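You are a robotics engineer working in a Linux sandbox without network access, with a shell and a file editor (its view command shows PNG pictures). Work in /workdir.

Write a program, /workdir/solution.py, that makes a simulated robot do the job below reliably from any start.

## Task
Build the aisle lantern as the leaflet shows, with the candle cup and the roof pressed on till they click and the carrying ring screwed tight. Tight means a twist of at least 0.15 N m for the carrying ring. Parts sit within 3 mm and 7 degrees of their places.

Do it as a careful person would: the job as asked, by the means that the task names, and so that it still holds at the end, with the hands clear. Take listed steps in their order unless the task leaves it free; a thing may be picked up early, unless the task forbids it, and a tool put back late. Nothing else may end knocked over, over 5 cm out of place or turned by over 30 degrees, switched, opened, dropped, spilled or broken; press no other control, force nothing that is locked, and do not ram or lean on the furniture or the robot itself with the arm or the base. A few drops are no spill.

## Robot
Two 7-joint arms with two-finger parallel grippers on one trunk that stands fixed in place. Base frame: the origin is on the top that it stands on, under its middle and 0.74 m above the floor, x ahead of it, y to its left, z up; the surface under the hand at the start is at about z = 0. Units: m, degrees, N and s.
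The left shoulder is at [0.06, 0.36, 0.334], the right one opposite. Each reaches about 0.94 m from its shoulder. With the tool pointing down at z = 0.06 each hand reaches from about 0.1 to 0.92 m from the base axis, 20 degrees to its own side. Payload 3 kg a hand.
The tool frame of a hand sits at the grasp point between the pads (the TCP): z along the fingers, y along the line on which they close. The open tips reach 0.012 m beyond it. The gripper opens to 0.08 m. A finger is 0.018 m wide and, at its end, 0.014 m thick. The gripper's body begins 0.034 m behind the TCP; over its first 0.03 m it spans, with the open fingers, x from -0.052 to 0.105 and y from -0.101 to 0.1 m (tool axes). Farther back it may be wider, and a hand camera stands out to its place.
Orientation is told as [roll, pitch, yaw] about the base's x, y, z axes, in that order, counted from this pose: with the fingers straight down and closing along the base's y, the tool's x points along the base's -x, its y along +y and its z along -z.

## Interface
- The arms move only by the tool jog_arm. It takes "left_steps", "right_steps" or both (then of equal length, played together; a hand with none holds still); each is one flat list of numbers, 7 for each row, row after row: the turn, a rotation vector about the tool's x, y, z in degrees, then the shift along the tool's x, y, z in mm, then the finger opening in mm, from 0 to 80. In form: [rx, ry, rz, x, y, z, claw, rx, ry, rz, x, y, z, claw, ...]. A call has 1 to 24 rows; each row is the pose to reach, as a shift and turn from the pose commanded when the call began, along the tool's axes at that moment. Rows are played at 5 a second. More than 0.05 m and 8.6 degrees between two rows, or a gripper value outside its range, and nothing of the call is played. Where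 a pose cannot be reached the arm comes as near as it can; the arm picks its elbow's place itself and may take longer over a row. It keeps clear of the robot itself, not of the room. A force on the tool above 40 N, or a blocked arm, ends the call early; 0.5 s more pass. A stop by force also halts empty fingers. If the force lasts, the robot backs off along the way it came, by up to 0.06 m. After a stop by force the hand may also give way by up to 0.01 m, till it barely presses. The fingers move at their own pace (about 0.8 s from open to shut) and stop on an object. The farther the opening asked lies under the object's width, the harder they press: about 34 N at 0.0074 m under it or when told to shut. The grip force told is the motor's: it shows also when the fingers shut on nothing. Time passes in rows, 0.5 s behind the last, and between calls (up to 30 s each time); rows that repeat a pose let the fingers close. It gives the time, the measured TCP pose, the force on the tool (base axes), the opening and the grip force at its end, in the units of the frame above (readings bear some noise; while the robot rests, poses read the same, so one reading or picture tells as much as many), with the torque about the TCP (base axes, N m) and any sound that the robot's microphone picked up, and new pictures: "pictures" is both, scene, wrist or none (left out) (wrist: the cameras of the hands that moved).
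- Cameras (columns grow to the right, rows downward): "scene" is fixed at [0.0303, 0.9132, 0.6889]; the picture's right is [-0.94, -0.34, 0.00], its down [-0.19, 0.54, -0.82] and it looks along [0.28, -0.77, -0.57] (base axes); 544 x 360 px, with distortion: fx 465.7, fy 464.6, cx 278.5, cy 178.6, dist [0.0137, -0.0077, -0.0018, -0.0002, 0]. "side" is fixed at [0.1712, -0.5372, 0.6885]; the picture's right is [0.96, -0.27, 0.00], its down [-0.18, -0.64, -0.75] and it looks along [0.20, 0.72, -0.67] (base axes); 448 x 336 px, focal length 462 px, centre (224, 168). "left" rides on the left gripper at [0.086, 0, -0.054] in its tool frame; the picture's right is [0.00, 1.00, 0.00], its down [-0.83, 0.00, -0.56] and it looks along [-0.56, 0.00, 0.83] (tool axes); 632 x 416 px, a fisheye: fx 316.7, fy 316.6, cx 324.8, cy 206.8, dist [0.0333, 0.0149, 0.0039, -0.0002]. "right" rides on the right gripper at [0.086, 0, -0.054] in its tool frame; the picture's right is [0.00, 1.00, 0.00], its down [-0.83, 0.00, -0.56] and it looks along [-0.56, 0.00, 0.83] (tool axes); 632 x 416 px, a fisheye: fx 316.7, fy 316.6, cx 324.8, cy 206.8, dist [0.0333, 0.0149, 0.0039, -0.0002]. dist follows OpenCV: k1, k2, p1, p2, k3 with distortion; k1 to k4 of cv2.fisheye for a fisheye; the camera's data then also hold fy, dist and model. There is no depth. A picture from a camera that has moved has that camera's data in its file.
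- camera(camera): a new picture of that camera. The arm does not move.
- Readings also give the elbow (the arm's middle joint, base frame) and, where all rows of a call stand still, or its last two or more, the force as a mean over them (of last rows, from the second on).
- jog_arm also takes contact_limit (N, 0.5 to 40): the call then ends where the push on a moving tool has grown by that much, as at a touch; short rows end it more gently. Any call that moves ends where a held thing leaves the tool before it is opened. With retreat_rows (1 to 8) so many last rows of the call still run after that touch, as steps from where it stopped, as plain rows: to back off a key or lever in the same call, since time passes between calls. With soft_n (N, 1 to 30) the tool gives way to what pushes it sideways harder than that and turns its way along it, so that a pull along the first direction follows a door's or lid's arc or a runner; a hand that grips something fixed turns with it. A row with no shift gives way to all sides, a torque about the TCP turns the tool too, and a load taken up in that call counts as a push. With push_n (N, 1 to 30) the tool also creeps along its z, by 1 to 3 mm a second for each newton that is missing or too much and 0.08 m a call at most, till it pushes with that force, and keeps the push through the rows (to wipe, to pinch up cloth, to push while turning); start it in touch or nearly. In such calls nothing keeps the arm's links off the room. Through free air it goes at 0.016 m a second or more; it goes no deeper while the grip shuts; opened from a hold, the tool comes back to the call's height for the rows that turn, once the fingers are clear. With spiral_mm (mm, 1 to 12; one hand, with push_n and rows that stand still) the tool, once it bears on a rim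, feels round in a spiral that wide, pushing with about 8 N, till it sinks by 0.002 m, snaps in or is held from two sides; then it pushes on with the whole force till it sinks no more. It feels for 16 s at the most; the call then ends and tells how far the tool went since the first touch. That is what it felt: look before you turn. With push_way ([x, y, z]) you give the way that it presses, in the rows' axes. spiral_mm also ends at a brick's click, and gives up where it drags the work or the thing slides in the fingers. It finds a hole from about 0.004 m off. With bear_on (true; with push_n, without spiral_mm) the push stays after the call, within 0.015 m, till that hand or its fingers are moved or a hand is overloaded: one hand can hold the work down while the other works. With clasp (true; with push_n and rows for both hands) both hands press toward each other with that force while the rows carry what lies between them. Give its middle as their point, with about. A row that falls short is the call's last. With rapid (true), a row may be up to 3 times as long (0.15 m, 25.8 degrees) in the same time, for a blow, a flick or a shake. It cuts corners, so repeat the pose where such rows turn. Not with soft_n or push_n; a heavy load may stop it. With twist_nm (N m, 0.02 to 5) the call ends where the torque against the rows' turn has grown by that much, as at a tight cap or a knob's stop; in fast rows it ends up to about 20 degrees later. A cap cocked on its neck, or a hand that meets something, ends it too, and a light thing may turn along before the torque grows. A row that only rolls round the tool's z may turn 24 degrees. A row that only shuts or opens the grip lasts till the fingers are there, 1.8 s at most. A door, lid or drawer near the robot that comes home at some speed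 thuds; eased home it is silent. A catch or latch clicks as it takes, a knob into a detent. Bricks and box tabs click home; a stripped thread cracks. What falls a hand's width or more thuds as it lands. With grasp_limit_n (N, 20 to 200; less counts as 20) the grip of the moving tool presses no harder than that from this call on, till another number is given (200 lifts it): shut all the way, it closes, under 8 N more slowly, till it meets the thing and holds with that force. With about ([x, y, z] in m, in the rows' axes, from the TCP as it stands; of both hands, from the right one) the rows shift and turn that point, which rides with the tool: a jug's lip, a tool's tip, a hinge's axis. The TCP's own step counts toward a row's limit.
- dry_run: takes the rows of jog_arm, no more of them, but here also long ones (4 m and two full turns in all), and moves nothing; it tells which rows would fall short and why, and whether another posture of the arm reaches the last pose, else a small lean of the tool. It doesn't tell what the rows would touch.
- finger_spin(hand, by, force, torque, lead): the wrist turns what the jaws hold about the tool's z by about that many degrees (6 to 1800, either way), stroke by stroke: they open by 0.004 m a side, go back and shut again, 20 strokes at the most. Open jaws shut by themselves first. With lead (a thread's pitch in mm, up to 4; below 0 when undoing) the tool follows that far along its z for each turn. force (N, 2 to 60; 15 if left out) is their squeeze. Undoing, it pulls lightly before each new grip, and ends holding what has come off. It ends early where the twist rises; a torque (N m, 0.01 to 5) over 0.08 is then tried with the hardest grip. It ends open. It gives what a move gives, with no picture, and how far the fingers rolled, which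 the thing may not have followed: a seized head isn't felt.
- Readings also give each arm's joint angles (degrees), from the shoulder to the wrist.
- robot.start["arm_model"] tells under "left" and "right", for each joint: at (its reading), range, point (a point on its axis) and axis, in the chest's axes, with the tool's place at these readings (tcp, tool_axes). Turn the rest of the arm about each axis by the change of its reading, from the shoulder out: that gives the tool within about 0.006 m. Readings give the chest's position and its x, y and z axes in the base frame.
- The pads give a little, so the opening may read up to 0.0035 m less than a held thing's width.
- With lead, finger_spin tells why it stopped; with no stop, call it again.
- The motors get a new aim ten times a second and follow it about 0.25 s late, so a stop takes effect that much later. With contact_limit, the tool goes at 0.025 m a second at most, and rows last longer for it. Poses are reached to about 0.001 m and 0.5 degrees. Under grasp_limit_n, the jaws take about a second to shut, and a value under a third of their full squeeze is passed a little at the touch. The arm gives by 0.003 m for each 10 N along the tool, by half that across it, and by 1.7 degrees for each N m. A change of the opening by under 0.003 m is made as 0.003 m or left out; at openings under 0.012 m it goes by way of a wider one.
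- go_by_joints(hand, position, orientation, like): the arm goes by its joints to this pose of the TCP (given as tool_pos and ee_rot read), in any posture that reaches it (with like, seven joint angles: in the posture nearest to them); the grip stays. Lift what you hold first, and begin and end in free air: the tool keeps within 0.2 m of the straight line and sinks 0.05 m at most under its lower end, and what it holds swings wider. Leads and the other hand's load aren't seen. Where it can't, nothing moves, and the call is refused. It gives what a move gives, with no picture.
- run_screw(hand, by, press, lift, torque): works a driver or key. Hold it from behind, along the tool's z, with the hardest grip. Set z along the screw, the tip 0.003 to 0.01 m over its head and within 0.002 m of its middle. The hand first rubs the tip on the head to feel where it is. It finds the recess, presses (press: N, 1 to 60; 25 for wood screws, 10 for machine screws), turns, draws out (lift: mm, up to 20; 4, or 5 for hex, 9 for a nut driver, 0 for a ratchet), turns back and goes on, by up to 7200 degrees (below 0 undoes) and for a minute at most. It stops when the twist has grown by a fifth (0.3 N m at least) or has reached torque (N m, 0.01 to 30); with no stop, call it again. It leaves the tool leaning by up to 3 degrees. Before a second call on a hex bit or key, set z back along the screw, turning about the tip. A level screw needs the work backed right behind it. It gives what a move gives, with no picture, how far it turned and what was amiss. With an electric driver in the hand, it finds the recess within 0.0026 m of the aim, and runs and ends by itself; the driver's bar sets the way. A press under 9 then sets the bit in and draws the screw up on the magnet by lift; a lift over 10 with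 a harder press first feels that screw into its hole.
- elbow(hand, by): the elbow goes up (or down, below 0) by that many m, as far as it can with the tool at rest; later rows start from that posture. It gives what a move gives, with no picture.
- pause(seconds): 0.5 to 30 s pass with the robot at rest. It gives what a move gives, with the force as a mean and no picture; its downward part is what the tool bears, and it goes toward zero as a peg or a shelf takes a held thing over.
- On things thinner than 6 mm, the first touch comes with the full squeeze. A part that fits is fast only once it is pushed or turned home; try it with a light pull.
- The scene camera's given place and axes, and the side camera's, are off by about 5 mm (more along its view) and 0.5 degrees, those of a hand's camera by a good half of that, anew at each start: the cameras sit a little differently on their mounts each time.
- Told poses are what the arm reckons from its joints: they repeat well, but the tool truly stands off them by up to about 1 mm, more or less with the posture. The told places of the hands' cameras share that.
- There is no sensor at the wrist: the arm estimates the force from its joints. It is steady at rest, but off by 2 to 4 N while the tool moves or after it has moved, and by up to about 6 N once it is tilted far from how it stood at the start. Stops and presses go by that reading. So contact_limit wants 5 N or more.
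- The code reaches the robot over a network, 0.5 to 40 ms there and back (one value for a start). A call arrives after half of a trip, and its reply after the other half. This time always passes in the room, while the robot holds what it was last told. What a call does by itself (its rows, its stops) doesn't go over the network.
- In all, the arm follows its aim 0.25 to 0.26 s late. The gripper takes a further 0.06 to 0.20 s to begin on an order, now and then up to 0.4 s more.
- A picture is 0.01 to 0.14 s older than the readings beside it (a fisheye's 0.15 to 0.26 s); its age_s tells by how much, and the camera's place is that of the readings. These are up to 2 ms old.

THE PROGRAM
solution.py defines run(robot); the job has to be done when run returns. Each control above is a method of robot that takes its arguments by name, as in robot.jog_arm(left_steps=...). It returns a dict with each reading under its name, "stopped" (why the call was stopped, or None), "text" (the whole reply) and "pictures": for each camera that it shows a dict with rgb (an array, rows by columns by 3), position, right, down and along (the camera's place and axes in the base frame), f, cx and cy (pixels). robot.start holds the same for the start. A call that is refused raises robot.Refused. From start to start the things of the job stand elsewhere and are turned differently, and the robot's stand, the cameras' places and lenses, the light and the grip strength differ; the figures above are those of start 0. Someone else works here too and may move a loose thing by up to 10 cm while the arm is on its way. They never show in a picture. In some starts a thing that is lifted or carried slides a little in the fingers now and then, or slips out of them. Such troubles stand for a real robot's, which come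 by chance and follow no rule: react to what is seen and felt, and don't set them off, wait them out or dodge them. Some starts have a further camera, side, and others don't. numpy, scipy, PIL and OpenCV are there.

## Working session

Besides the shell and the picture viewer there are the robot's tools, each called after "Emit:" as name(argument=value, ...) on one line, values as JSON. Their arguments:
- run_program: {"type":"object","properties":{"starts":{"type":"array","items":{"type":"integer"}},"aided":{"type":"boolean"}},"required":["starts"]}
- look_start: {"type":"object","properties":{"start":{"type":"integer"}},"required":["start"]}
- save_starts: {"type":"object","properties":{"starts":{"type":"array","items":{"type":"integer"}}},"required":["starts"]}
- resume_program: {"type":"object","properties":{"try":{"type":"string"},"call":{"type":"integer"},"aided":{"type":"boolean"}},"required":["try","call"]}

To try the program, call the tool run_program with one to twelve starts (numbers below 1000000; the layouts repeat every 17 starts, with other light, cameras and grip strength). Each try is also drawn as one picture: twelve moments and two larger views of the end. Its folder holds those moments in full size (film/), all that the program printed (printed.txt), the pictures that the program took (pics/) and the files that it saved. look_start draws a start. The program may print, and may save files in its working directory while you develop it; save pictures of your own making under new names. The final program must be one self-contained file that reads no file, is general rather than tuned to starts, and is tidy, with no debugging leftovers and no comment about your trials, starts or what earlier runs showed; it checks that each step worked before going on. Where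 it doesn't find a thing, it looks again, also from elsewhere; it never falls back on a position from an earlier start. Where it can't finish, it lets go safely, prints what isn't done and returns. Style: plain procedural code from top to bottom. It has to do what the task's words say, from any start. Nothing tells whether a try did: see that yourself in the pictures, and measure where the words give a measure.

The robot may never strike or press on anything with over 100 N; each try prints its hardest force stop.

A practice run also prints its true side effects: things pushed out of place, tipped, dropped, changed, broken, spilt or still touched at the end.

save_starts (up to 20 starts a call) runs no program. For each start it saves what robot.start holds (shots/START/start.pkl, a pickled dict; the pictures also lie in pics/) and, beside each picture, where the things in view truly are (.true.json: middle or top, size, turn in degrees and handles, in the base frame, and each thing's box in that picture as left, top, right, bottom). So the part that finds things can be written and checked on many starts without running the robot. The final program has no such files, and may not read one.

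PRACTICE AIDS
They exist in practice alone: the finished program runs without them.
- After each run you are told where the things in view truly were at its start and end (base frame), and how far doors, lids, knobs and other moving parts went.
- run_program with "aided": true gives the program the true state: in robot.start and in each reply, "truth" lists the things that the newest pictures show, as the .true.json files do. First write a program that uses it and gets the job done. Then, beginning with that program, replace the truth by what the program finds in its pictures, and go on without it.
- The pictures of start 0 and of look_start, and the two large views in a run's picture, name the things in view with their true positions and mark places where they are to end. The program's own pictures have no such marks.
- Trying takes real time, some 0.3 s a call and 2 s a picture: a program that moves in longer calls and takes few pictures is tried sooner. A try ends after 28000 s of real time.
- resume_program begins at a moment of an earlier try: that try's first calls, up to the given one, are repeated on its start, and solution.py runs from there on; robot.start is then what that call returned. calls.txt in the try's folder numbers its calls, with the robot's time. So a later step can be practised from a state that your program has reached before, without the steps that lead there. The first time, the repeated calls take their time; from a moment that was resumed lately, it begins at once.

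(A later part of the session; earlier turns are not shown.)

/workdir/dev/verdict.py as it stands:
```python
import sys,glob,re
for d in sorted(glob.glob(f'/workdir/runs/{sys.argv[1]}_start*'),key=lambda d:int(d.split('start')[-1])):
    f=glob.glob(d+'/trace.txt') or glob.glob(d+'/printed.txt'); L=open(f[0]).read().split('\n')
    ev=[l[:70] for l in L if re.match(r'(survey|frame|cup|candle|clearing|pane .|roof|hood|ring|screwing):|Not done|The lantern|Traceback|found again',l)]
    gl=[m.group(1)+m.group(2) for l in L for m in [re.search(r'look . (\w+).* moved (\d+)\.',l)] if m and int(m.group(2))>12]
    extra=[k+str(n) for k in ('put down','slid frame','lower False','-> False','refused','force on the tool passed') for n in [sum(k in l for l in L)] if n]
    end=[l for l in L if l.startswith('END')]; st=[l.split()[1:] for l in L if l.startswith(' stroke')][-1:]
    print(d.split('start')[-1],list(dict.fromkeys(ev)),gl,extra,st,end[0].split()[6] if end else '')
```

Emit:
run_program(starts=[123,124,125,126,127,128,129,130,131,132,133,134])

```text
start 123: the program ran to its end; ended at 681 s after 196 calls; force stops 0; side effects: none; picture: runs/040_start123/film.png
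truly, at the start (base frame, m): lantern frame middle [0.252, 0.076, 0.072], turned 101.0 degrees; votive candle middle [0.263, 0.314, 0.026], turned 6.0 degrees; lantern pane middle [0.528, -0.089, 0.07], turned -25.0 degrees; lantern pane middle [0.51, -0.13, 0.07], turned -25.0 degrees; lantern pane middle [0.488, -0.177, 0.07], turned -25.0 degrees; lantern pane middle [0.47, -0.217, 0.07], turned -25.0 degrees; chimney hood middle [0.286, -0.259, 0.006], turned -171.0 degrees; candle cup middle [0.067, 0.183, 0.024], turned 109.0 degrees; lantern roof middle [0.391, 0.288, 0.046], turned -136.0 degrees; carrying ring middle [0.281, -0.067, 0.01], turned -116.0 degrees; leaflet middle [0.633, 0.272, 0.133], turned -93.0 degrees; pane block middle [0.499, -0.153, 0.016], turned -115.0 degrees
truly, at the end (base frame, m): lantern frame middle [0.252, 0.076, 0.072], turned 101.0 degrees; votive candle middle [0.263, 0.314, 0.026], turned 6.0 degrees; lantern pane middle [0.528, -0.089, 0.07], turned -25.0 degrees; lantern pane middle [0.51, -0.13, 0.07], turned -25.0 degrees; lantern pane middle [0.488, -0.177, 0.07], turned -25.0 degrees; lantern pane middle [0.47, -0.217, 0.07], turned -25.0 degrees; chimney hood middle [0.286, -0.259, 0.006], turned -171.0 degrees; candle cup middle [0.005, 0.119, 0.021], turned 177.0 degrees; lantern roof middle [0.391, 0.288, 0.046], turned -136.0 degrees; carrying ring middle [0.281, -0.067, 0.01], turned -116.0 degrees

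start 124: the program ran to its end; ended at 732 s after 408 calls; force stops 0; side effects: none; picture: runs/040_start124/film.png
truly, at the start (base frame, m): lantern frame middle [0.374, 0.249, 0.072], turned 87.0 degrees; votive candle middle [0.224, 0.337, 0.026], turned 73.0 degrees; lantern pane middle [0.392, 0.036, 0.07], turned 13.0 degrees; lantern pane middle [0.402, -0.007, 0.07], turned 13.0 degrees; lantern pane middle [0.413, -0.057, 0.07], turned 13.0 degrees; lantern pane middle [0.423, -0.1, 0.07], turned 13.0 degrees; chimney hood middle [0.237, 0.19, 0.006], turned -162.0 degrees; candle cup middle [0.165, 0.418, 0.024], turned 76.0 degrees; lantern roof middle [0.382, 0.431, 0.046], turned -79.0 degrees; carrying ring middle [0.208, -0.118, 0.01], turned 173.0 degrees; leaflet middle [0.584, 0.517, 0.133], turned -95.0 degrees
truly, at the end (base frame, m): lantern frame middle [0.374, 0.25, 0.072], turned 86.0 degrees; votive candle middle [0.373, 0.25, 0.077], turned -66.0 degrees; lantern pane middle [0.425, 0.246, 0.08], turned 86.0 degrees; lantern pane middle [0.377, 0.301, 0.08], turned -4.0 degrees; lantern pane middle [0.322, 0.254, 0.08], turned 86.0 degrees; lantern pane middle [0.37, 0.199, 0.08], turned -5.0 degrees; chimney hood middle [0.374, 0.251, 0.209], turned 133.0 degrees; candle cup middle [0.374, 0.25, 0.042], turned -62.0 degrees; lantern roof middle [0.374, 0.25, 0.181], turned -95.0 degrees; carrying ring middle [0.374, 0.25, 0.243], turned -20.0 degrees; leaflet middle [0.584, 0.517, 0.133], turned -95.0 degrees; pane block middle [0.407, -0.032, 0.016], turned -77.0 degrees

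start 125: the program ran to its end; ended at 1057 s after 723 calls; force stops 0; side effects: none; picture: runs/040_start125/film.png
truly, at the start (base frame, m): lantern frame middle [0.139, 0.192, 0.072], turned -82.0 degrees; votive candle middle [0.162, 0.487, 0.026], turned -156.0 degrees; lantern pane middle [0.318, 0.088, 0.07], turned -2.0 degrees; lantern pane middle [0.316, 0.044, 0.07], turned -2.0 degrees; lantern pane middle [0.314, -0.007, 0.07], turned -2.0 degrees; lantern pane middle [0.313, -0.052, 0.07], turned -2.0 degrees; chimney hood middle [0.325, 0.181, 0.006], turned -46.0 degrees; candle cup middle [0.459, 0.058, 0.024], turned -173.0 degrees; lantern roof middle [0.378, 0.49, 0.046], turned -133.0 degrees; carrying ring middle [0.093, -0.1, 0.01], turned 137.0 degrees; leaflet middle [0.597, 0.477, 0.133], turned -93.0 degrees; pane block middle [0.315, 0.018, 0.016], turned -92.0 degrees
truly, at the end (base frame, m): lantern frame middle [0.178, 0.138, 0.072], turned -82.0 degrees; votive candle middle [0.179, 0.138, 0.077], turned 136.0 degrees; lantern pane middle [0.295, -0.053, 0.07], turned -2.0 degrees; lantern pane middle [0.171, 0.19, 0.08], turned 8.0 degrees; lantern pane middle [0.185, 0.087, 0.08], turned 8.0 degrees; lantern pane middle [0.229, 0.145, 0.08], turned -82.0 degrees; chimney hood middle [0.325, 0.181, 0.006], turned -46.0 degrees; candle cup middle [0.178, 0.138, 0.042], turned -166.0 degrees; lantern roof middle [0.378, 0.49, 0.046], turned -133.0 degrees; carrying ring middle [0.093, -0.1, 0.01], turned 137.0 degrees; pane block middle [0.315, 0.018, 0.016], turned -92.0 degrees

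start 126: the program ran to its end; ended at 548 s after 323 calls; force stops 0; side effects: none; picture: runs/040_start126/film.png
truly, at the start (base frame, m): lantern frame middle [0.412, 0.17, 0.072], turned 90.0 degrees; votive candle middle [0.406, 0.391, 0.026], turned -103.0 degrees; lantern pane middle [0.378, -0.005, 0.07], turned 4.0 degrees; lantern pane middle [0.381, -0.05, 0.07], turned 4.0 degrees; lantern pane middle [0.384, -0.101, 0.07], turned 4.0 degrees; lantern pane middle [0.387, -0.145, 0.07], turned 4.0 degrees; chimney hood middle [0.466, -0.244, 0.006], turned 63.0 degrees; candle cup middle [0.226, 0.107, 0.024], turned 136.0 degrees; lantern roof middle [0.267, 0.324, 0.046], turned -93.0 degrees; carrying ring middle [0.497, -0.023, 0.01], turned 74.0 degrees; leaflet middle [0.609, 0.511, 0.133], turned -78.0 degrees; pane block middle [0.383, -0.075, 0.016], turned -86.0 degrees
truly, at the end (base frame, m): lantern frame middle [0.411, 0.17, 0.072], turned 89.0 degrees; votive candle middle [0.411, 0.17, 0.077], turned 166.0 degrees; lantern pane middle [0.36, 0.171, 0.08], turned 90.0 degrees; lantern pane middle [0.412, 0.222, 0.08], turned -1.0 degrees; lantern pane middle [0.463, 0.169, 0.08], turned -91.0 degrees; lantern pane middle [0.411, 0.118, 0.08], turned -1.0 degrees; chimney hood middle [0.412, 0.17, 0.209], turned 107.0 degrees; candle cup middle [0.411, 0.17, 0.042], turned 151.0 degrees; lantern roof middle [0.411, 0.17, 0.181], turned -91.0 degrees; carrying ring middle [0.411, 0.17, 0.243], turned -176.0 degrees; pane block middle [0.383, -0.075, 0.016], turned -86.0 degrees

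start 127: the program ran to its end; ended at 726 s after 422 calls; force stops 0; side effects: none; picture: runs/040_start127/film.png
truly, at the start (base frame, m): lantern frame middle [0.288, 0.005, 0.072], turned -102.0 degrees; votive candle middle [0.503, 0.137, 0.026], turned -175.0 degrees; lantern pane middle [0.457, -0.048, 0.07], turned -2.0 degrees; lantern pane middle [0.455, -0.093, 0.07], turned -2.0 degrees; lantern pane middle [0.453, -0.144, 0.07], turned -2.0 degrees; lantern pane middle [0.451, -0.189, 0.07], turned -2.0 degrees; chimney hood middle [0.285, -0.227, 0.006], turned -51.0 degrees; candle cup middle [0.312, 0.38, 0.024], turned 56.0 degrees; lantern roof middle [0.369, 0.262, 0.046], turned -82.0 degrees; carrying ring middle [0.236, 0.163, 0.01], turned -176.0 degrees; leaflet middle [0.641, 0.372, 0.133], turned -89.0 degrees; pane block middle [0.454, -0.118, 0.016], turned -92.0 degrees
truly, at the end (base frame, m): lantern frame middle [0.288, 0.005, 0.072], turned -102.0 degrees; votive candle middle [0.288, 0.006, 0.077], turned 173.0 degrees; lantern pane middle [0.277, -0.045, 0.08], turned -12.0 degrees; lantern pane middle [0.299, 0.056, 0.08], turned -12.0 degrees; lantern pane middle [0.339, -0.005, 0.08], turned 78.0 degrees; lantern pane middle [0.238, 0.017, 0.08], turned 78.0 degrees; chimney hood middle [0.289, 0.006, 0.209], turned -84.0 degrees; candle cup middle [0.288, 0.005, 0.042], turned 60.0 degrees; lantern roof middle [0.288, 0.005, 0.181], turned -102.0 degrees; carrying ring middle [0.288, 0.005, 0.243], turned 146.0 degrees; pane block middle [0.454, -0.118, 0.016], turned -92.0 degrees

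start 128: the program ran to its end; ended at 649 s after 375 calls; force stops 0; side effects: none; picture: runs/040_start128/film.png
truly, at the start (base frame, m): lantern frame middle [0.402, 0.195, 0.072], turned 60.0 degrees; votive candle middle [0.236, 0.281, 0.026], turned -180.0 degrees; lantern pane middle [0.247, 0.019, 0.07], turned 27.0 degrees; lantern pane middle [0.267, -0.021, 0.07], turned 27.0 degrees; lantern pane middle [0.291, -0.066, 0.07], turned 27.0 degrees; lantern pane middle [0.311, -0.106, 0.07], turned 27.0 degrees; chimney hood middle [0.194, 0.135, 0.006], turned 5.0 degrees; candle cup middle [0.169, 0.266, 0.024], turned -135.0 degrees; lantern roof middle [0.282, 0.447, 0.046], turned 0.0 degrees; carrying ring middle [0.413, -0.015, 0.01], turned -127.0 degrees; leaflet middle [0.551, 0.544, 0.133], turned -88.0 degrees; pane block middle [0.279, -0.043, 0.016], turned -63.0 degrees
truly, at the end (base frame, m): lantern frame middle [0.402, 0.195, 0.072], turned 60.0 degrees; votive candle middle [0.402, 0.196, 0.077], turned 135.0 degrees; lantern pane middle [0.358, 0.221, 0.08], turned 60.0 degrees; lantern pane middle [0.376, 0.151, 0.08], turned -30.0 degrees; lantern pane middle [0.428, 0.24, 0.08], turned -30.0 degrees; lantern pane middle [0.447, 0.17, 0.08], turned 60.0 degrees; chimney hood middle [0.402, 0.196, 0.209], turned -10.0 degrees; candle cup middle [0.402, 0.195, 0.042], turned 135.0 degrees; lantern roof middle [0.402, 0.195, 0.181], turned -120.0 degrees; carrying ring middle [0.402, 0.195, 0.243], turned -170.0 degrees; pane block middle [0.279, -0.043, 0.016], turned -63.0 degrees

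start 129: the program ran to its end; ended at 900 s after 511 calls; force stops 0; side effects: none; picture: runs/040_start129/film.png
truly, at the start (base frame, m): lantern frame middle [0.139, 0.122, 0.072], turned -131.0 degrees; votive candle middle [0.333, 0.432, 0.026], turned 28.0 degrees; lantern pane middle [0.372, -0.009, 0.07], turned -79.0 degrees; lantern pane middle [0.328, -0.018, 0.07], turned -79.0 degrees; lantern pane middle [0.278, -0.028, 0.07], turned -79.0 degrees; lantern pane middle [0.234, -0.036, 0.07], turned -79.0 degrees; chimney hood middle [0.366, 0.212, 0.006], turned 146.0 degrees; candle cup middle [0.467, 0.13, 0.024], turned -72.0 degrees; lantern roof middle [0.518, 0.392, 0.046], turned 36.0 degrees; carrying ring middle [0.125, -0.054, 0.01], turned -115.0 degrees; leaflet middle [0.685, 0.092, 0.133], turned -134.0 degrees
truly, at the end (base frame, m): lantern frame middle [0.215, 0.131, 0.072], turned -133.0 degrees; votive candle middle [0.215, 0.13, 0.077], turned -15.0 degrees; lantern pane middle [0.18, 0.093, 0.08], turned -43.0 degrees; lantern pane middle [0.177, 0.167, 0.08], turned -133.0 degrees; lantern pane middle [0.252, 0.095, 0.08], turned -133.0 degrees; lantern pane middle [0.25, 0.169, 0.08], turned -43.0 degrees; chimney hood middle [0.215, 0.13, 0.209], turned 167.0 degrees; candle cup middle [0.215, 0.131, 0.042], turned -7.0 degrees; lantern roof middle [0.215, 0.131, 0.181], turned 47.0 degrees; carrying ring middle [0.215, 0.131, 0.243], turned 136.0 degrees; pane block middle [0.303, -0.023, 0.016], turned -169.0 degrees

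start 130: the program ran to its end; ended at 629 s after 356 calls; force stops 0; side effects: none; picture: runs/040_start130/film.png
truly, at the start (base frame, m): lantern frame middle [0.215, 0.013, 0.072], turned 88.0 degrees; votive candle middle [0.402, 0.111, 0.026], turned -75.0 degrees; lantern pane middle [0.447, -0.031, 0.07], turned -2.0 degrees; lantern pane middle [0.445, -0.075, 0.07], turned -2.0 degrees; lantern pane middle [0.443, -0.127, 0.07], turned -2.0 degrees; lantern pane middle [0.441, -0.171, 0.07], turned -2.0 degrees; chimney hood middle [0.477, -0.264, 0.006], turned 172.0 degrees; candle cup middle [0.223, 0.193, 0.024], turned -180.0 degrees; lantern roof middle [0.375, 0.33, 0.046], turned 127.0 degrees; carrying ring middle [0.334, -0.077, 0.01], turned 26.0 degrees; leaflet middle [0.609, 0.356, 0.133], turned -87.0 degrees; pane block middle [0.444, -0.101, 0.016], turned -92.0 degrees
truly, at the end (base frame, m): lantern frame middle [0.248, 0.047, 0.072], turned 88.0 degrees; votive candle middle [0.248, 0.047, 0.077], turned -32.0 degrees; lantern pane middle [0.197, 0.049, 0.08], turned 88.0 degrees; lantern pane middle [0.3, 0.046, 0.08], turned 88.0 degrees; lantern pane middle [0.251, 0.099, 0.08], turned -2.0 degrees; lantern pane middle [0.246, -0.004, 0.08], turned -2.0 degrees; chimney hood middle [0.249, 0.048, 0.209], turned -144.0 degrees; candle cup middle [0.248, 0.047, 0.042], turned 163.0 degrees; lantern roof middle [0.248, 0.047, 0.181], turned 88.0 degrees; carrying ring middle [0.248, 0.047, 0.243], turned -56.0 degrees; pane block middle [0.444, -0.101, 0.016], turned -92.0 degrees

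start 131: the program ran to its end; ended at 667 s after 383 calls; force stops 0; side effects: none; picture: runs/040_start131/film.png
truly, at the start (base frame, m): lantern frame middle [0.332, 0.133, 0.072], turned -9.0 degrees; votive candle middle [0.209, 0.204, 0.026], turned 94.0 degrees; lantern pane middle [0.305, 0.006, 0.07], turned -1.0 degrees; lantern pane middle [0.304, -0.038, 0.07], turned -1.0 degrees; lantern pane middle [0.303, -0.089, 0.07], turned -1.0 degrees; lantern pane middle [0.302, -0.134, 0.07], turned -1.0 degrees; chimney hood middle [0.48, 0.199, 0.006], turned -50.0 degrees; candle cup middle [0.214, 0.307, 0.024], turned 98.0 degrees; lantern roof middle [0.398, 0.35, 0.046], turned 145.0 degrees; carrying ring middle [0.145, 0.119, 0.01], turned 70.0 degrees; leaflet middle [0.651, 0.334, 0.133], turned -89.0 degrees
truly, at the end (base frame, m): lantern frame middle [0.336, 0.131, 0.072], turned -15.0 degrees; votive candle middle [0.337, 0.131, 0.077], turned 49.0 degrees; lantern pane middle [0.286, 0.144, 0.08], turned -105.0 degrees; lantern pane middle [0.35, 0.182, 0.08], turned -15.0 degrees; lantern pane middle [0.323, 0.081, 0.08], turned -15.0 degrees; lantern pane middle [0.386, 0.119, 0.08], turned -105.0 degrees; chimney hood middle [0.336, 0.131, 0.209], turned -50.0 degrees; candle cup middle [0.336, 0.131, 0.042], turned 144.0 degrees; lantern roof middle [0.336, 0.131, 0.181], turned 165.0 degrees; carrying ring middle [0.336, 0.131, 0.243], turned -161.0 degrees; pane block middle [0.303, -0.064, 0.016], turned -91.0 degrees

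start 132: the program ran to its end; ended at 671 s after 391 calls; force stops 0; side effects: none; picture: runs/040_start132/film.png
truly, at the start (base frame, m): lantern frame middle [0.181, 0.104, 0.072], turned 61.0 degrees; votive candle middle [0.358, 0.43, 0.026], turned -78.0 degrees; lantern pane middle [0.344, -0.021, 0.07], turned 21.0 degrees; lantern pane middle [0.36, -0.063, 0.07], turned 21.0 degrees; lantern pane middle [0.379, -0.111, 0.07], turned 21.0 degrees; lantern pane middle [0.395, -0.152, 0.07], turned 21.0 degrees; chimney hood middle [0.346, 0.211, 0.006], turned -119.0 degrees; candle cup middle [0.45, 0.266, 0.024], turned 114.0 degrees; lantern roof middle [0.235, 0.466, 0.046], turned 10.0 degrees; carrying ring middle [0.224, -0.077, 0.01], turned -130.0 degrees; leaflet middle [0.611, 0.491, 0.133], turned -94.0 degrees; pane block middle [0.37, -0.087, 0.016], turned -69.0 degrees
truly, at the end (base frame, m): lantern frame middle [0.201, 0.133, 0.072], turned 63.0 degrees; votive candle middle [0.2, 0.132, 0.077], turned -44.0 degrees; lantern pane middle [0.155, 0.156, 0.08], turned 63.0 degrees; lantern pane middle [0.178, 0.086, 0.08], turned -27.0 degrees; lantern pane middle [0.224, 0.179, 0.08], turned 153.0 degrees; lantern pane middle [0.247, 0.11, 0.08], turned 63.0 degrees; chimney hood middle [0.2, 0.132, 0.209], turned -131.0 degrees; candle cup middle [0.201, 0.133, 0.042], turned 162.0 degrees; lantern roof middle [0.201, 0.133, 0.181], turned -27.0 degrees; carrying ring middle [0.201, 0.133, 0.243], turned -21.0 degrees; pane block middle [0.37, -0.087, 0.016], turned -69.0 degrees

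start 133: the program ran to its end; ended at 742 s after 414 calls; force stops 0; side effects: none; picture: runs/040_start133/film.png
truly, at the start (base frame, m): lantern frame middle [0.353, 0.166, 0.072], turned 40.0 degrees; votive candle middle [0.318, 0.339, 0.026], turned 69.0 degrees; lantern pane middle [0.233, 0.031, 0.07], turned -36.0 degrees; lantern pane middle [0.207, -0.005, 0.07], turned -36.0 degrees; lantern pane middle [0.176, -0.047, 0.07], turned -36.0 degrees; lantern pane middle [0.15, -0.082, 0.07], turned -36.0 degrees; chimney hood middle [0.426, -0.066, 0.006], turned -48.0 degrees; candle cup middle [0.504, 0.135, 0.024], turned 4.0 degrees; lantern roof middle [0.52, 0.347, 0.046], turned -15.0 degrees; carrying ring middle [0.136, 0.074, 0.01], turned 63.0 degrees; leaflet middle [0.701, 0.105, 0.133], turned -138.0 degrees; pane block middle [0.191, -0.026, 0.016], turned -126.0 degrees
truly, at the end (base frame, m): lantern frame middle [0.353, 0.167, 0.072], turned 39.0 degrees; votive candle middle [0.352, 0.166, 0.077], turned 49.0 degrees; lantern pane middle [0.32, 0.207, 0.08], turned 39.0 degrees; lantern pane middle [0.393, 0.199, 0.08], turned -51.0 degrees; lantern pane middle [0.386, 0.127, 0.08], turned 40.0 degrees; lantern pane middle [0.312, 0.134, 0.08], turned -51.0 degrees; chimney hood middle [0.353, 0.167, 0.209], turned -33.0 degrees; candle cup middle [0.353, 0.167, 0.042], turned 87.0 degrees; lantern roof middle [0.353, 0.167, 0.181], turned -50.0 degrees; carrying ring middle [0.353, 0.167, 0.243], turned 14.0 degrees; pane block middle [0.191, -0.026, 0.016], turned -126.0 degrees; leaflet middle [0.701, 0.105, 0.133], turned -138.0 degrees

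start 134: the program ran to its end; ended at 672 s after 388 calls; force stops 0; side effects: none; picture: runs/040_start134/film.png
truly, at the start (base frame, m): lantern frame middle [0.228, 0.106, 0.072], turned -159.0 degrees; votive candle middle [0.159, 0.243, 0.026], turned -155.0 degrees; lantern pane middle [0.386, 0.097, 0.07], turned 2.0 degrees; lantern pane middle [0.388, 0.053, 0.07], turned 2.0 degrees; lantern pane middle [0.391, 0.001, 0.07], turned 2.0 degrees; lantern pane middle [0.393, -0.043, 0.07], turned 2.0 degrees; chimney hood middle [0.381, -0.217, 0.006], turned 179.0 degrees; candle cup middle [0.29, 0.31, 0.024], turned -50.0 degrees; lantern roof middle [0.26, 0.488, 0.046], turned 19.0 degrees; carrying ring middle [0.467, -0.16, 0.01], turned 95.0 degrees; leaflet middle [0.636, 0.463, 0.133], turned -87.0 degrees; pane block middle [0.389, 0.027, 0.016], turned -88.0 degrees
truly, at the end (base frame, m): lantern frame middle [0.228, 0.105, 0.072], turned -160.0 degrees; votive candle middle [0.228, 0.106, 0.077], turned -75.0 degrees; lantern pane middle [0.178, 0.087, 0.08], turned -70.0 degrees; lantern pane middle [0.276, 0.123, 0.08], turned -70.0 degrees; lantern pane middle [0.21, 0.154, 0.08], turned 20.0 degrees; lantern pane middle [0.246, 0.057, 0.08], turned 20.0 degrees; chimney hood middle [0.227, 0.105, 0.209], turned -130.0 degrees; candle cup middle [0.228, 0.105, 0.042], turned -15.0 degrees; lantern roof middle [0.228, 0.105, 0.181], turned -69.0 degrees; carrying ring middle [0.228, 0.105, 0.243], turned 176.0 degrees; pane block middle [0.389, 0.027, 0.016], turned -88.0 degrees
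```

```bash
cd /workdir/dev; python3 verdict.py 040 | cut -c1-400
```

```text
123 ['cup: the right arm has no way there: it found no way there; nothing mo', 'cup: the cup slipped out of the fingers', 'found again cup', 'cup: the hands cannot get at the cup', 'cup: no clear way for the right arm', 'Not done: cup, candle, clearing, pane 1, pane 2, pane 3, pane 4, roof,'] ['cup61'] ['-> False3', 'refused19'] [] 680.9
124 ['The lantern is built.'] ['cup104'] ['put down3', '-> False1'] [['1099', '0.39']] 732.1
125 ['pane 4: the pane 4 does not go in', 'Not done: pane 4, roof, hood, ring, screwing'] [] ['put down2', 'slid frame1', 'lower False60'] [] 1057.2
126 ['The lantern is built.'] [] [] [['1109', '0.62']] 547.6
127 ['hood: the hood slipped out of the fingers', 'found again hood', 'The lantern is built.'] ['hood55', 'hood55', 'ring14'] ['put down1', '-> False3'] [['1108', '0.52']] 725.7
128 ['The lantern is built.'] ['roof94'] ['put down2', '-> False1'] [['1102', '0.38']] 648.7
129 ['cup: the cup slipped out of the fingers', 'found again cup', 'roof: the hood slipped out of the fingers', 'found again hood', 'The lantern is built.'] ['ring16'] ['put down4', 'slid frame2', '-> False1'] [['1115', '0.58']] 900.3
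130 ['The lantern is built.'] [] ['put down1', 'slid frame1'] [['1107', '0.72']] 629.1
131 ['The lantern is built.'] ['ring13'] ['put down2', '-> False2'] [['1118', '0.47']] 667.0
132 ['The lantern is built.'] ['frame84'] ['put down2', 'slid frame2', '-> False1'] [['1109', '0.45']] 670.9
133 ['hood: the hood slipped out of the fingers', 'found again hood', 'ring: the ring slipped out of the fingers', 'found again ring', 'The lantern is built.'] [] ['put down1'] [['1110', '0.62']] 742.4
134 ['roof: the roof slipped out of the fingers', 'found again roof', 'The lantern is built.'] [] ['put down2'] [['1110', '0.65']] 671.5
```

```bash
cd /workdir; cut -c1-220 runs/040_start123/trace.txt | head -70; echo; grep -n -A14 "hood slipped" runs/040_start127/trace.txt | cut -c1-150; echo; sed -n '/take pane 3/,+45p' runs/040_start125/trace.txt | cut -c1-150
```

```text
  #8 look r cup moved 4.1 
  #9 look r cup moved 61.4 
take cup right cost 4.6 lean 30 -> False 0.0622 t 100.7
  [refused] go_by_joints right [159.  27. -55. 125. -23.  53. -59.] [0.01 0.16 0.18] from [144.   8. -14.  98.  -5.  96. -51.]
  [refused] go_by_joints right [159.  27. -55. 125. -23.  53. -59.] [0.01 0.16 0.18] from [150.  17. -32. 111. -15.  75. -54.]
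  [refused] go_by_joints right [159.  27. -55. 125. -23.  53. -59.] [0.01 0.16 0.18] from [152.  21. -41. 118. -21.  64. -55.]
cup: the right arm has no way there: it found no way there; nothing moved
  [refused] go_by_joints right [159.  27. -55. 125. -23.  53. -59.] [0.01 0.16 0.18] from [154.  22. -24. 120. -44.  58. -58.]
  [refused] go_by_joints right [159.  27. -55. 125. -23.  53. -59.] [0.01 0.16 0.18] from [152.  24. -35. 122. -36.  57. -57.]
  [refused] go_by_joints right [159.  27. -55. 125. -23.  53. -59.] [0.01 0.16 0.18] from [154.  24. -43. 124. -31.  55. -57.]
cup: the right arm has no way there: it found no way there; nothing moved
  #10 look r cup moved 0.9 
  [73 t189 take cup] ["right hand out of reach, approached as far as the arm can: row 1 (row 1: the arm would meet the robot's body; short by 0.036 m and 0.0 degrees)"]
take cup right cost 4.8 lean 30 -> False 0.0622 t 189.2
  #11 look l cup moved 0.4 
  [86 t235 take cup] ["left hand out of reach, approached as far as the arm can: row 3 (row 3: the arm would meet the robot's body; short by 0.012 m and 0.0 degrees)"]
take cup left cost 5.5 lean 52 -> False 0.0622 t 237.1
  [refused] go_by_joints right [137.  27. -27. 118. -47.  74. -41.] [0.01 0.16 0.18] from [146. -11.  16.  71.  14. 138. -26.]
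  [refused] go_by_joints right [137.  27. -27. 118. -47.  74. -41.] [0.01 0.16 0.18] from [137.   8.  -0.  94. -16. 106. -33.]
  [refused] go_by_joints right [137.  27. -27. 118. -47.  74. -41.] [0.01 0.16 0.18] from [135.  17. -12. 106. -32.  90. -36.]
  [refused] go_by_joints right [138.  22. -21. 112. -39.  82. -39.] [-0.06  0.16  0.23] from [135.  17. -12. 106. -32.  90. -36.]
cup: the right arm has no way there: it found no way there; nothing moved
  [refused] go_by_joints right [137.  27. -27. 118. -47.  74. -41.] [0.01 0.16 0.18] from [135.  16. -11. 104. -33.  93. -38.]
  [refused] go_by_joints right [136.  21. -19. 111. -40.  83. -39.] [-0.07  0.16  0.24] from [135.  16. -11. 104. -33.  93. -38.]
cup: the right arm has no way there: it found no way there; nothing moved
  [refused] go_by_joints right [137.  27. -27. 118. -47.  74. -41.] [0.01 0.16 0.18] from [135.  16. -11. 104. -33.  93. -38.]
  [refused] go_by_joints right [136.  21. -19. 111. -40.  83. -39.] [-0.07  0.16  0.24] from [135.  16. -11. 104. -33.  93. -38.]
cup: the right arm has no way there: it found no way there; nothing moved
  #12 look l cup moved 0.6 
  #13 look l cup moved 0.8 
take cup left cost 4.1 lean 62 -> True 0.0437 t 454.9
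  [127 t456 cup] ['stopped in row 5 (left hand): the held thing left the tool; the commanded pose is now the ']
cup: the cup slipped out of the fingers
found again cup
  [posture off] right [ 96. -41.  12.  84. -16. 105.  -2.] [-211.   -4.  -22.   -7.  -96.   63.   34.]
  [refused] go_by_joints right [148.  40. -48. 107.   1.  90. -36.] [0.01 0.11 0.16] from [141.   2. -16. 100.  -1.  95. -28.]
  [refused] go_by_joints right [149.  21. -37. 104.   0.  92. -32.] [-0.13  0.11  0.27] from [141.   2. -16. 100.  -1.  95. -28.]
  [refused] go_by_joints right [149.  21. -37. 104.   0.  92. -32.] [-0.13  0.11  0.27] from [144.  11. -25. 102.  -1.  94. -30.]
cup: the right arm has no way there: it found no way there; nothing moved
  [refused] go_by_joints right [148.  40. -48. 107.   1.  90. -36.] [0.01 0.11 0.16] from [144.  11. -25. 102.  -1.  94. -29.]
  [refused] go_by_joints right [146.  25. -36. 105.  -0.  92. -33.] [-0.1   0.11  0.23] from [144.  11. -25. 102.  -1.  94. -29.]
cup: the right arm has no way there: it found no way there; nothing moved
cup: the hands cannot get at the cup
cup: no clear way for the right arm
Not done: cup, candle, clearing, pane 1, pane 2, pane 3, pane 4, roof, hood, ring, screwing
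END calls 177 pics 18 sim 680.9 real 1408 cpu 430

59:hood: the hood slipped out of the fingers
60-found again hood
61-  #49 look l hood moved 55.7 
62-take hood left cost 0.1 lean 0 -> False 0.0715 t 415.1
63-  #50 look l hood moved 0.1 
64-  #51 look l hood moved 0.0 
65-take hood left cost 0.3 lean 0 -> True 0.0518 t 428.9
66-  [252 t431 hood] ['stopped in row 7 (left hand): the held thing left the tool; the commanded pose is now the ']
67:hood: the hood slipped out of the fingers
68-found again hood
69-  #56 look l hood moved 55.8 
70-take hood left cost 0.1 lean 0 -> False 0.072 t 476.5
71-  #57 look l hood moved 0.5 
72-  #58 look l hood moved 0.2 
73-take hood left cost 0.3 lean 0 -> True 0.0519 t 490.5
74-  #59 look l roof moved 0.6  | hood 
75-  #60 look l roof moved 0.6  | hood 
76- lower True -0.0002 False
77-  #61 look l roof moved 0.2  | hood 
78-  #62 look r ring moved 2.4 
79-  #63 look r ring moved 0.9 
80-take ring right cost 1.1 lean 18 -> True 0.0295 t 539.2
81-put down

take pane 3 right cost 1.8 lean 15 -> True 0.0027 t 329.9
  #37 look r frame moved 0.7  | pane 3 
  #38 look r frame moved 0.4  | pane 3 
 lower True 0.0 False
  #39 look r frame moved 0.8  | pane 3 
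  #40 look l block moved 1.1 
  #41 look l block moved 0.1 
take pane 4 left cost 3.0 lean 30 -> True 0.0027 t 380.2
  #42 look l frame moved 1.1  | pane 4 
  #43 look l frame moved 0.8  | pane 4 
 lower False 0.1204 False
  #44 look l frame moved 0.1  | pane 4 
  #45 look l frame moved 0.6  | pane 4 
 lower False 0.1205 False
  #46 look l frame moved 1.0  | pane 4 
  #47 look l frame moved 0.8  | pane 4 
 lower False 0.1206 False
  #48 look l frame moved 0.3  | pane 4 
  #49 look l frame moved 0.4  | pane 4 
 lower False 0.1206 False
  #50 look l frame moved 0.5  | pane 4 
  #51 look l frame moved 0.5  | pane 4 
 lower False 0.1205 False
  #52 look l frame moved 0.4  | pane 4 
  #53 look l frame moved 0.4  | pane 4 
 lower False 0.1208 False
pane 4: the pane 4 does not go in
  #54 look l frame moved 0.5  | pane 4 
  #55 look l frame moved 0.4  | pane 4 
 lower False 0.1201 False
  #56 look l frame moved 0.9  | pane 4 
  #57 look l frame moved 0.7  | pane 4 
 lower False 0.1203 False
  #58 look l frame moved 0.3  | pane 4 
  #59 look l frame moved 0.3  | pane 4 
 lower False 0.1207 False
  #60 look l frame moved 0.5  | pane 4 
  #61 look l frame moved 0.2  | pane 4 
 lower False 0.1205 False
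  #62 look l frame moved 0.6  | pane 4 
  #63 look l frame moved 0.5  | pane 4 
 lower False 0.1197 False
  #64 look l frame moved 0.6  | pane 4 
  #65 look l frame moved 0.7  | pane 4 
 lower False 0.1194 False
pane 4: the pane 4 does not go in
```

```bash
cd /workdir; ls; wc -l src/*.py; ls runs | tail -30
```

```text
dev
pics
runs
shots
solution.py
src
src_bak_0300
src_bak_0530
src_bak_0630
src_bak_0730
src_bak_2300
start0
view
    97 src/p1_basics.py
   173 src/p2_shapes.py
   299 src/p3_vision.py
   359 src/p4_arms.py
   285 src/p5_world.py
   285 src/p6_plan.py
   285 src/p7_hands.py
   329 src/p8_job.py
  2112 total
035_start115
035_start116
035_start117
035_start118
035_start119
035_start120
035_start121
035_start122
036_start118
037_start101
037_start118
038_start118
039_start1
039_start2
039_start3
039_start5
039_start6
039_start7
040_start123
040_start124
040_start125
040_start126
040_start127
040_start128
040_start129
040_start130
040_start131
040_start132
040_start133
040_start134
```

```bash
cd /workdir; cat src/p8_job.py
```

```text
# ---------------------------------------------------------------- building the lantern

# For each part: the height of its foot when it is seated, and how far above that it first meets the lantern.
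SEATS = {"cup": (0.018, 0.007), "candle": (0.051, 0.0145), "pane": (0.018, 0.124), "roof": (0.135, 0.007),
         "hood": (0.203, 0.023), "ring": (0.219, 0.007)}


def seats_for(job, name):
    """The poses in the frame at which a part can go."""
    if name == "ring":
        return [shift(z=SEATS[name][0]) @ turn("z", angle) for angle in range(0, 360, 30)]
    if name in PANES:
        return [inverse(job.things["frame"]) @ groove for groove in vacant(job, "frame", GROOVES)]
    return [shift(z=SEATS[name][0])]


def height_of_load(job, hand):
    return (tool_of(job, hand) @ job.held[hand].in_tool)[2, 3]


def push(job, hand, force):
    """Presses straight down with that force."""
    down = (-tool_of(job, hand)[2, :3]).tolist()
    jog(job, hand, [(np.zeros(6), job.opening[hand])] * 12, push_n=force, push_way=down)


def ease(job, hand):
    """Lets the arm's spring relax until the tool barely presses."""
    excess = job.now[hand + "_ft_force"][2] - 3
    if excess > 1:
        move(job, hand, shift(z=0.0003 * excess) @ job.aim[hand])
        job.aim[hand] = tool_of(job, hand)


def enter_grooves(job, hand, seat):
    """Dips one corner of the pane into its groove and draws it up to that groove's floor, so that the other
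    corner clears its post. Returns the seat, or None if the pane met something."""
    away = -np.sign((job.things["frame"] @ seat)[:3, 0] @ job.aim[hand][:3, 0])
    steps = ([(-1.5, -7, 3.5)] * 3 + [(-1.5, depth, 3.5) for depth in (-5, -3, -1.5, -0.5, 0.5)]
             + [(along, 0.5, 3.5) for along in (-1.5, -0.5, 0.5, 1, 1)]
             + [(1, depth, 3.5) for depth in (1.5, 2.5, 3.5, 4.5)] + [(0.7, 6, 2.5), (0.4, 8, 1.2), (0, 10, 0), (0, 12, 0)])
    spots = [seat @ shift(away * along / 1000, 0, SEATS["pane"][1] - depth / 1000) @ turn("y", away * tilt)
             for along, depth, tilt in steps]
    tools = [tool_for(job, hand, "frame", spot) for spot in spots]
    return seat if pass_through(job, hand, tools, contact_limit=7) else None


def feel_in(job, hand, seat):
    """Lowers the part slowly past where it meets the lantern, and a little aside each time it lands on a rim.
    Returns the seat as it was felt, or None."""
    entry = SEATS[job.held[hand].name][1]
    along, across = (job.aim[hand][:3, :2].T @ job.things["frame"][:3, :3])[:, :2]
    for x, y in ((0, 0), (1, 0), (-1, 0), (0, 1), (0, -1), (1.3, 1.3), (-1.3, -1.3), (-1.3, 1.3), (1.3, -1.3)):
        felt = shift(*(x * along + y * across) / 1000) @ seat
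        move(job, hand, tool_for(job, hand, "frame", felt, entry + 0.004), contact_limit=9)
        if move(job, hand, tool_for(job, hand, "frame", felt, entry - 0.004), 0.008, contact_limit=7):
            return felt
    return None


def lower(job, hand, seat):
    """Lowers the part in the hand from just over its seat. Returns whether it went down into it."""
    kind = kind_of(job.held[hand].name)
    height, entry = SEATS[kind]
    felt = (enter_grooves if kind == "pane" else feel_in)(job, hand, seat)
    if felt is None:
        return False
    for limit in (7, 9):
        if height + 0.0025 < height_of_load(job, hand) < height + entry - 0.002:
            move(job, hand, tool_for(job, hand, "frame", felt, -0.0005), contact_limit=limit)
    return height_of_load(job, hand) < height + 0.0035


def is_seated(job, hand, seat):
    """Looks whether the part in the hand sits at its seat."""
    look_for(job, hand, "frame")
    error = difference(job.things["frame"] @ seat, tool_of(job, hand) @ job.held[hand].in_tool)
    return np.linalg.norm(error[:3]) < 0.004 and np.degrees(np.linalg.norm(error[3:5])) < 5


def insert(job, hand):
    """Sets the part in the hand into its seat, and keeps hold of it. Returns the seat."""
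    load = job.held[hand]
    for _ in range(6):
        goals = [job.things["frame"] @ seat for seat in seats_for(job, load.name)]
        plan = best_reach(job, hand, load.name, alike(load.name, goals), inverse(load.in_tool), height_over(goals[0]))
        if plan is None:
            put_down(job, hand, free_places(job, load.name))
            raise Trouble(f"the {load.name} cannot be set in with this grip")
        seat = inverse(job.things["frame"]) @ plan.pose
        job.clicked = False
        if close_in(job, plan, "frame", seat, SEATS[kind_of(load.name)][1] + 0.008):
            if lower(job, hand, seat) and (job.clicked or is_seated(job, hand, seat)):
                return seat
            rise(job, hand, plan.tool[2, 3] + plan.height)
    raise Trouble(f"the {load.name} does not go in")


def press_home(job, hand, forces):
    """Presses the part in the hand down, harder each time, until it clicks."""
    for force in forces:
        if not job.clicked:
            push(job, hand, force)
    if not job.clicked:
        raise Trouble(f"the {job.held[hand].name} did not click")


def install(job, name):
    """Fetches a part and sets it into the lantern."""
    hand = fetch(job, name, seats_for(job, name))
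    seat = insert(job, hand)
    if name in ("cup", "roof") or job.popped and name not in PANES:
        press_home(job, hand, (28, 30, 30) if name in ("roof", "hood") else (22, 27, 30))
    ease(job, hand)
    release(job, hand)
    job.things[name] = job.things["frame"] @ seat
    job.lantern.append(name)
    job.failed, job.cramped = {hand: [] for hand in HANDS}, False
    rise(job, hand, job.aim[hand][2, 3] + height_over(seat))


def twist(job, hand, angle, sink, rows, **options):
    """Sinks the tool that far, so that it bears on the lantern, and turns it. Returns the angle that it turned."""
    before = tool_of(job, hand)
    jog(job, hand, [(np.r_[0, 0, sink, 0, 0, np.radians(part)], 0) for part in np.linspace(0, angle, rows)], **options)
    return (heading(before[:3, 0]) - heading(tool_of(job, hand)[:3, 0]) + 30) % 360 - 30


def let_go_of_ring(job, hand):
    """Opens the fingers. Returns the torque with which the ring held against them until then."""
    torque = job.now[hand + "_ft_torque"][2]
    job.held[hand].opening = 0.06
    release(job, hand)
    job.aim[hand] = tool_of(job, hand)
    return torque - job.now[hand + "_ft_torque"][2]


def grip_loop(job, hand, foot):
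    """Grips the loop of the ring on the stud, with the tool's roll as it is."""
    yaw = heading(-tool_of(job, hand)[:3, 0])
    move(job, hand, shift(*job.things["roof"][:2, 3], foot) @ turn("z", yaw) @ LOOP_GRIP, contact_limit=8)
    if not grasp(job, hand, "ring", inverse(LOOP_GRIP), GRIPPED["loop"]):
        raise Trouble("the fingers missed the ring's loop")


def reach_loop(job):
    """Has a hand stand open over the ring on the stud. Returns the hand and the wrist rolls that it can turn through."""
    ring = job.things["ring"]
    for hand in sorted(HANDS, key=lambda hand: distance(job.aim[hand], ring)):
        postures = plan_screwing(job, hand)
        if postures is not None and distance(job.aim[hand], ring @ LOOP_GRIP) < 0.01:
            return hand, postures[:, 6]
        plan = best_reach(job, hand, "ring", np.array([ring, ring @ turn("z", 180)]), LOOP_GRIP, 0.08)
        if postures is not None and plan:
            set_opening(job, hand, 0.06)
            travel(job, hand, shift(z=0.08) @ plan.tool, plan.postures)
            return hand, postures[:, 6]
    raise Trouble("no hand can get at the ring's loop")


def screw_down(job):
    """Turns the ring on the stud by half turns until it is tight."""
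    hand, roll = reach_loop(job)
    way = np.sign(roll[-1] - roll[0])
    sink = 0.0015
    for _ in range(16):
        if (posture_of(job, hand)[6] - roll[0]) * way > 180:
            jog(job, hand, [(np.radians([0, 0, 0, 0, 0, -22.5 * min(row, 8)]), 0.06) for row in range(1, 10)])
        moved = look_for(job, hand, "roof")
        if np.isinf(moved):
            raise Trouble("the lantern has moved")
        if moved > 0.006:
            # The lantern turns along with the ring unless it is pressed harder on the table.
            sink = 0.0035
        grip_loop(job, hand, max(0.215, 0.219 - 0.00125 * job.screwed / 360))
        if job.popped:
            push(job, hand, 28)
            ease(job, hand)
        job.screwed += twist(job, hand, min(180, (roll[-1] - posture_of(job, hand)[6]) * way), sink, 24, twist_nm=0.45)
        if job.now["stopped"]:
            job.screwed += twist(job, hand, 5, sink, 6)
        if let_go_of_ring(job, hand) > 0.3 and job.screwed > 800:
            rise(job, hand, 0.36)
            return
    raise Trouble("the ring does not get tight")


def set_ring_on(job):
    """Fetches the ring, takes it by its loop and sets it on the stud."""
    givers = [OTHER[hand] for hand in HANDS if plan_screwing(job, hand) is not None]
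    hand = fetch(job, "ring", [], givers)
    if job.held[hand].width > 0.015:
        hand = hand_over(job, hand)
    insert(job, hand)
    ease(job, hand)
    let_go_of_ring(job, hand)
    job.lantern.append("ring")


def make_room(job):
    """Slides the frame away from the arms' feet if the hands lack room there."""
    for _ in range(4):
        goal = roomier_place(job)
        if goal is None:
            return
        slide_frame(job, goal)


def keep_in_reach(job, name, before):
    """Moves a part, or else the frame while that can still be done, if the lantern would hem the part in once the
    parts that come before it are on."""
    for _ in range(4):
        later = imagined(job, set(PANES) - {name},
                         **{part: job.things["frame"] @ shift(z=SEATS[part][0]) for part in before})
        effort_later = effort_to_grip(later, name)
        if effort_later < 2.6:
            return
        effort, goal = effort_to_grip(job, name), roomier_place(job, name)
        if effort < (effort_later - 1 if goal is None else 2):
            move_aside(job, name, handy_places(later, name, [], HANDS))
        elif goal is not None:
            slide_frame(job, goal)
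        else:
            return


def begin(robot):
    start = robot.start
    job = SimpleNamespace(robot=robot, now=start, arms={hand: read_arm(start, hand) for hand in HANDS}, things={},
                          held={}, opening={hand: 0.08 for hand in HANDS}, failed={hand: [] for hand in HANDS},
                          lantern=["frame"], rack=["block"], clicked=False, popped=False, screwed=0,
                          cramped=False, fallen=None, dropped=set())
    job.aim = {hand: tool_of(job, hand) for hand in HANDS}
    views = {name: read_view(picture) for name, picture in start["pictures"].items()}
    job.mounts = {hand: inverse(tool_of(job, hand)) @ views[hand].camera for hand in HANDS}
    job.table, job.wall = find_table(views.values())
    return job


def find_fallen(job, name):
    """Finds a thing that has slipped out of the fingers."""
    if name in PANES:
        find_pane(job, name)
        return
    pose, frame = job.things[name], job.things["frame"]
    over_seat = np.linalg.norm(pose[:2, 3] - frame[:2, 3]) < 0.01
    job.things[name] = shift(*pose[:2, 3], over_seat * SEATS[name][0]) @ turn("z", heading(pose[:3, 0]))
    job.dropped.add(name)
    find_again(job, name)


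def clear_hands(job):
    """Takes the hands up, with the fingers open unless they hold a loose part."""
    for hand in HANDS:
        if hand in job.held and job.held[hand].name in job.lantern:
            release(job, hand)
        if hand not in job.held:
            set_opening(job, hand, max(job.opening[hand], 0.03))
        rise(job, hand, 0.31)


def do_step(job, step):
    if job.fallen:
        find_fallen(job, job.fallen)
        job.fallen = None
    if step == "survey":
        for hand in HANDS:
            rise(job, hand, 0.4)
        first_survey(job)
    elif step == "frame":
        make_room(job)
    elif step == "ring":
        set_ring_on(job)
    elif step == "screwing":
        screw_down(job)
    elif step == "clearing":
        for name in (*PANES, "roof"):
            keep_in_reach(job, name, [])
        keep_in_reach(job, "ring", ["roof", "hood"])
        keep_in_reach(job, "hood", ["roof"])
    elif step in PANES:
        # The panes are all alike. One that has fallen flat waits until the others are out of its way.
        loose = sorted((name for name in PANES if name not in job.lantern), key=lambda name: lies_flat(name, job.things[name]))
        if len(loose) >= len(PANES) - PANES.index(step):
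            install(job, loose[0])
    elif step not in job.lantern:
        install(job, step)


def persist(job, step):
    """Tries a step until it works, ten times and a quarter of an hour at the most. Returns whether it did."""
    deadline = job.now["time_s"] + 900
    for attempt in itertools.takewhile(lambda _: job.now["time_s"] < deadline, range(10)):
        try:
            if attempt:
                clear_hands(job)
            do_step(job, step)
            return True
        except (Trouble, job.robot.Refused) as trouble:
            print(f"{step}: {trouble}")
    return False


def let_go_safely(job):
    """Puts down what the hands hold, if need be on what lies under them, and takes them up."""
    for hand in HANDS:
        with suppress(Trouble, job.robot.Refused):
            clear_hands(job)
            if hand in job.held:
                put_down(job, hand, free_places(job, job.held[hand].name))
        with suppress(Trouble, job.robot.Refused):
            if hand in job.held:
                move(job, hand, shift(z=-job.aim[hand][2, 3]) @ job.aim[hand], contact_limit=6)
                job.held[hand].opening = job.held[hand].width + 0.008
                release(job, hand)
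            clear_hands(job)


def run(robot):
    job = begin(robot)
    steps = ["survey", "frame", "cup", "candle", "clearing", *PANES, "roof", "hood", "ring", "screwing"]
    for index, step in enumerate(steps):
        if not persist(job, step) and step not in ("frame", "clearing"):  # These two only make room.
            let_go_safely(job)
            print("Not done:", ", ".join(steps[index:]))
            return
    print("Not done: the roof has come unclicked" if job.popped else "The lantern is built.")
```

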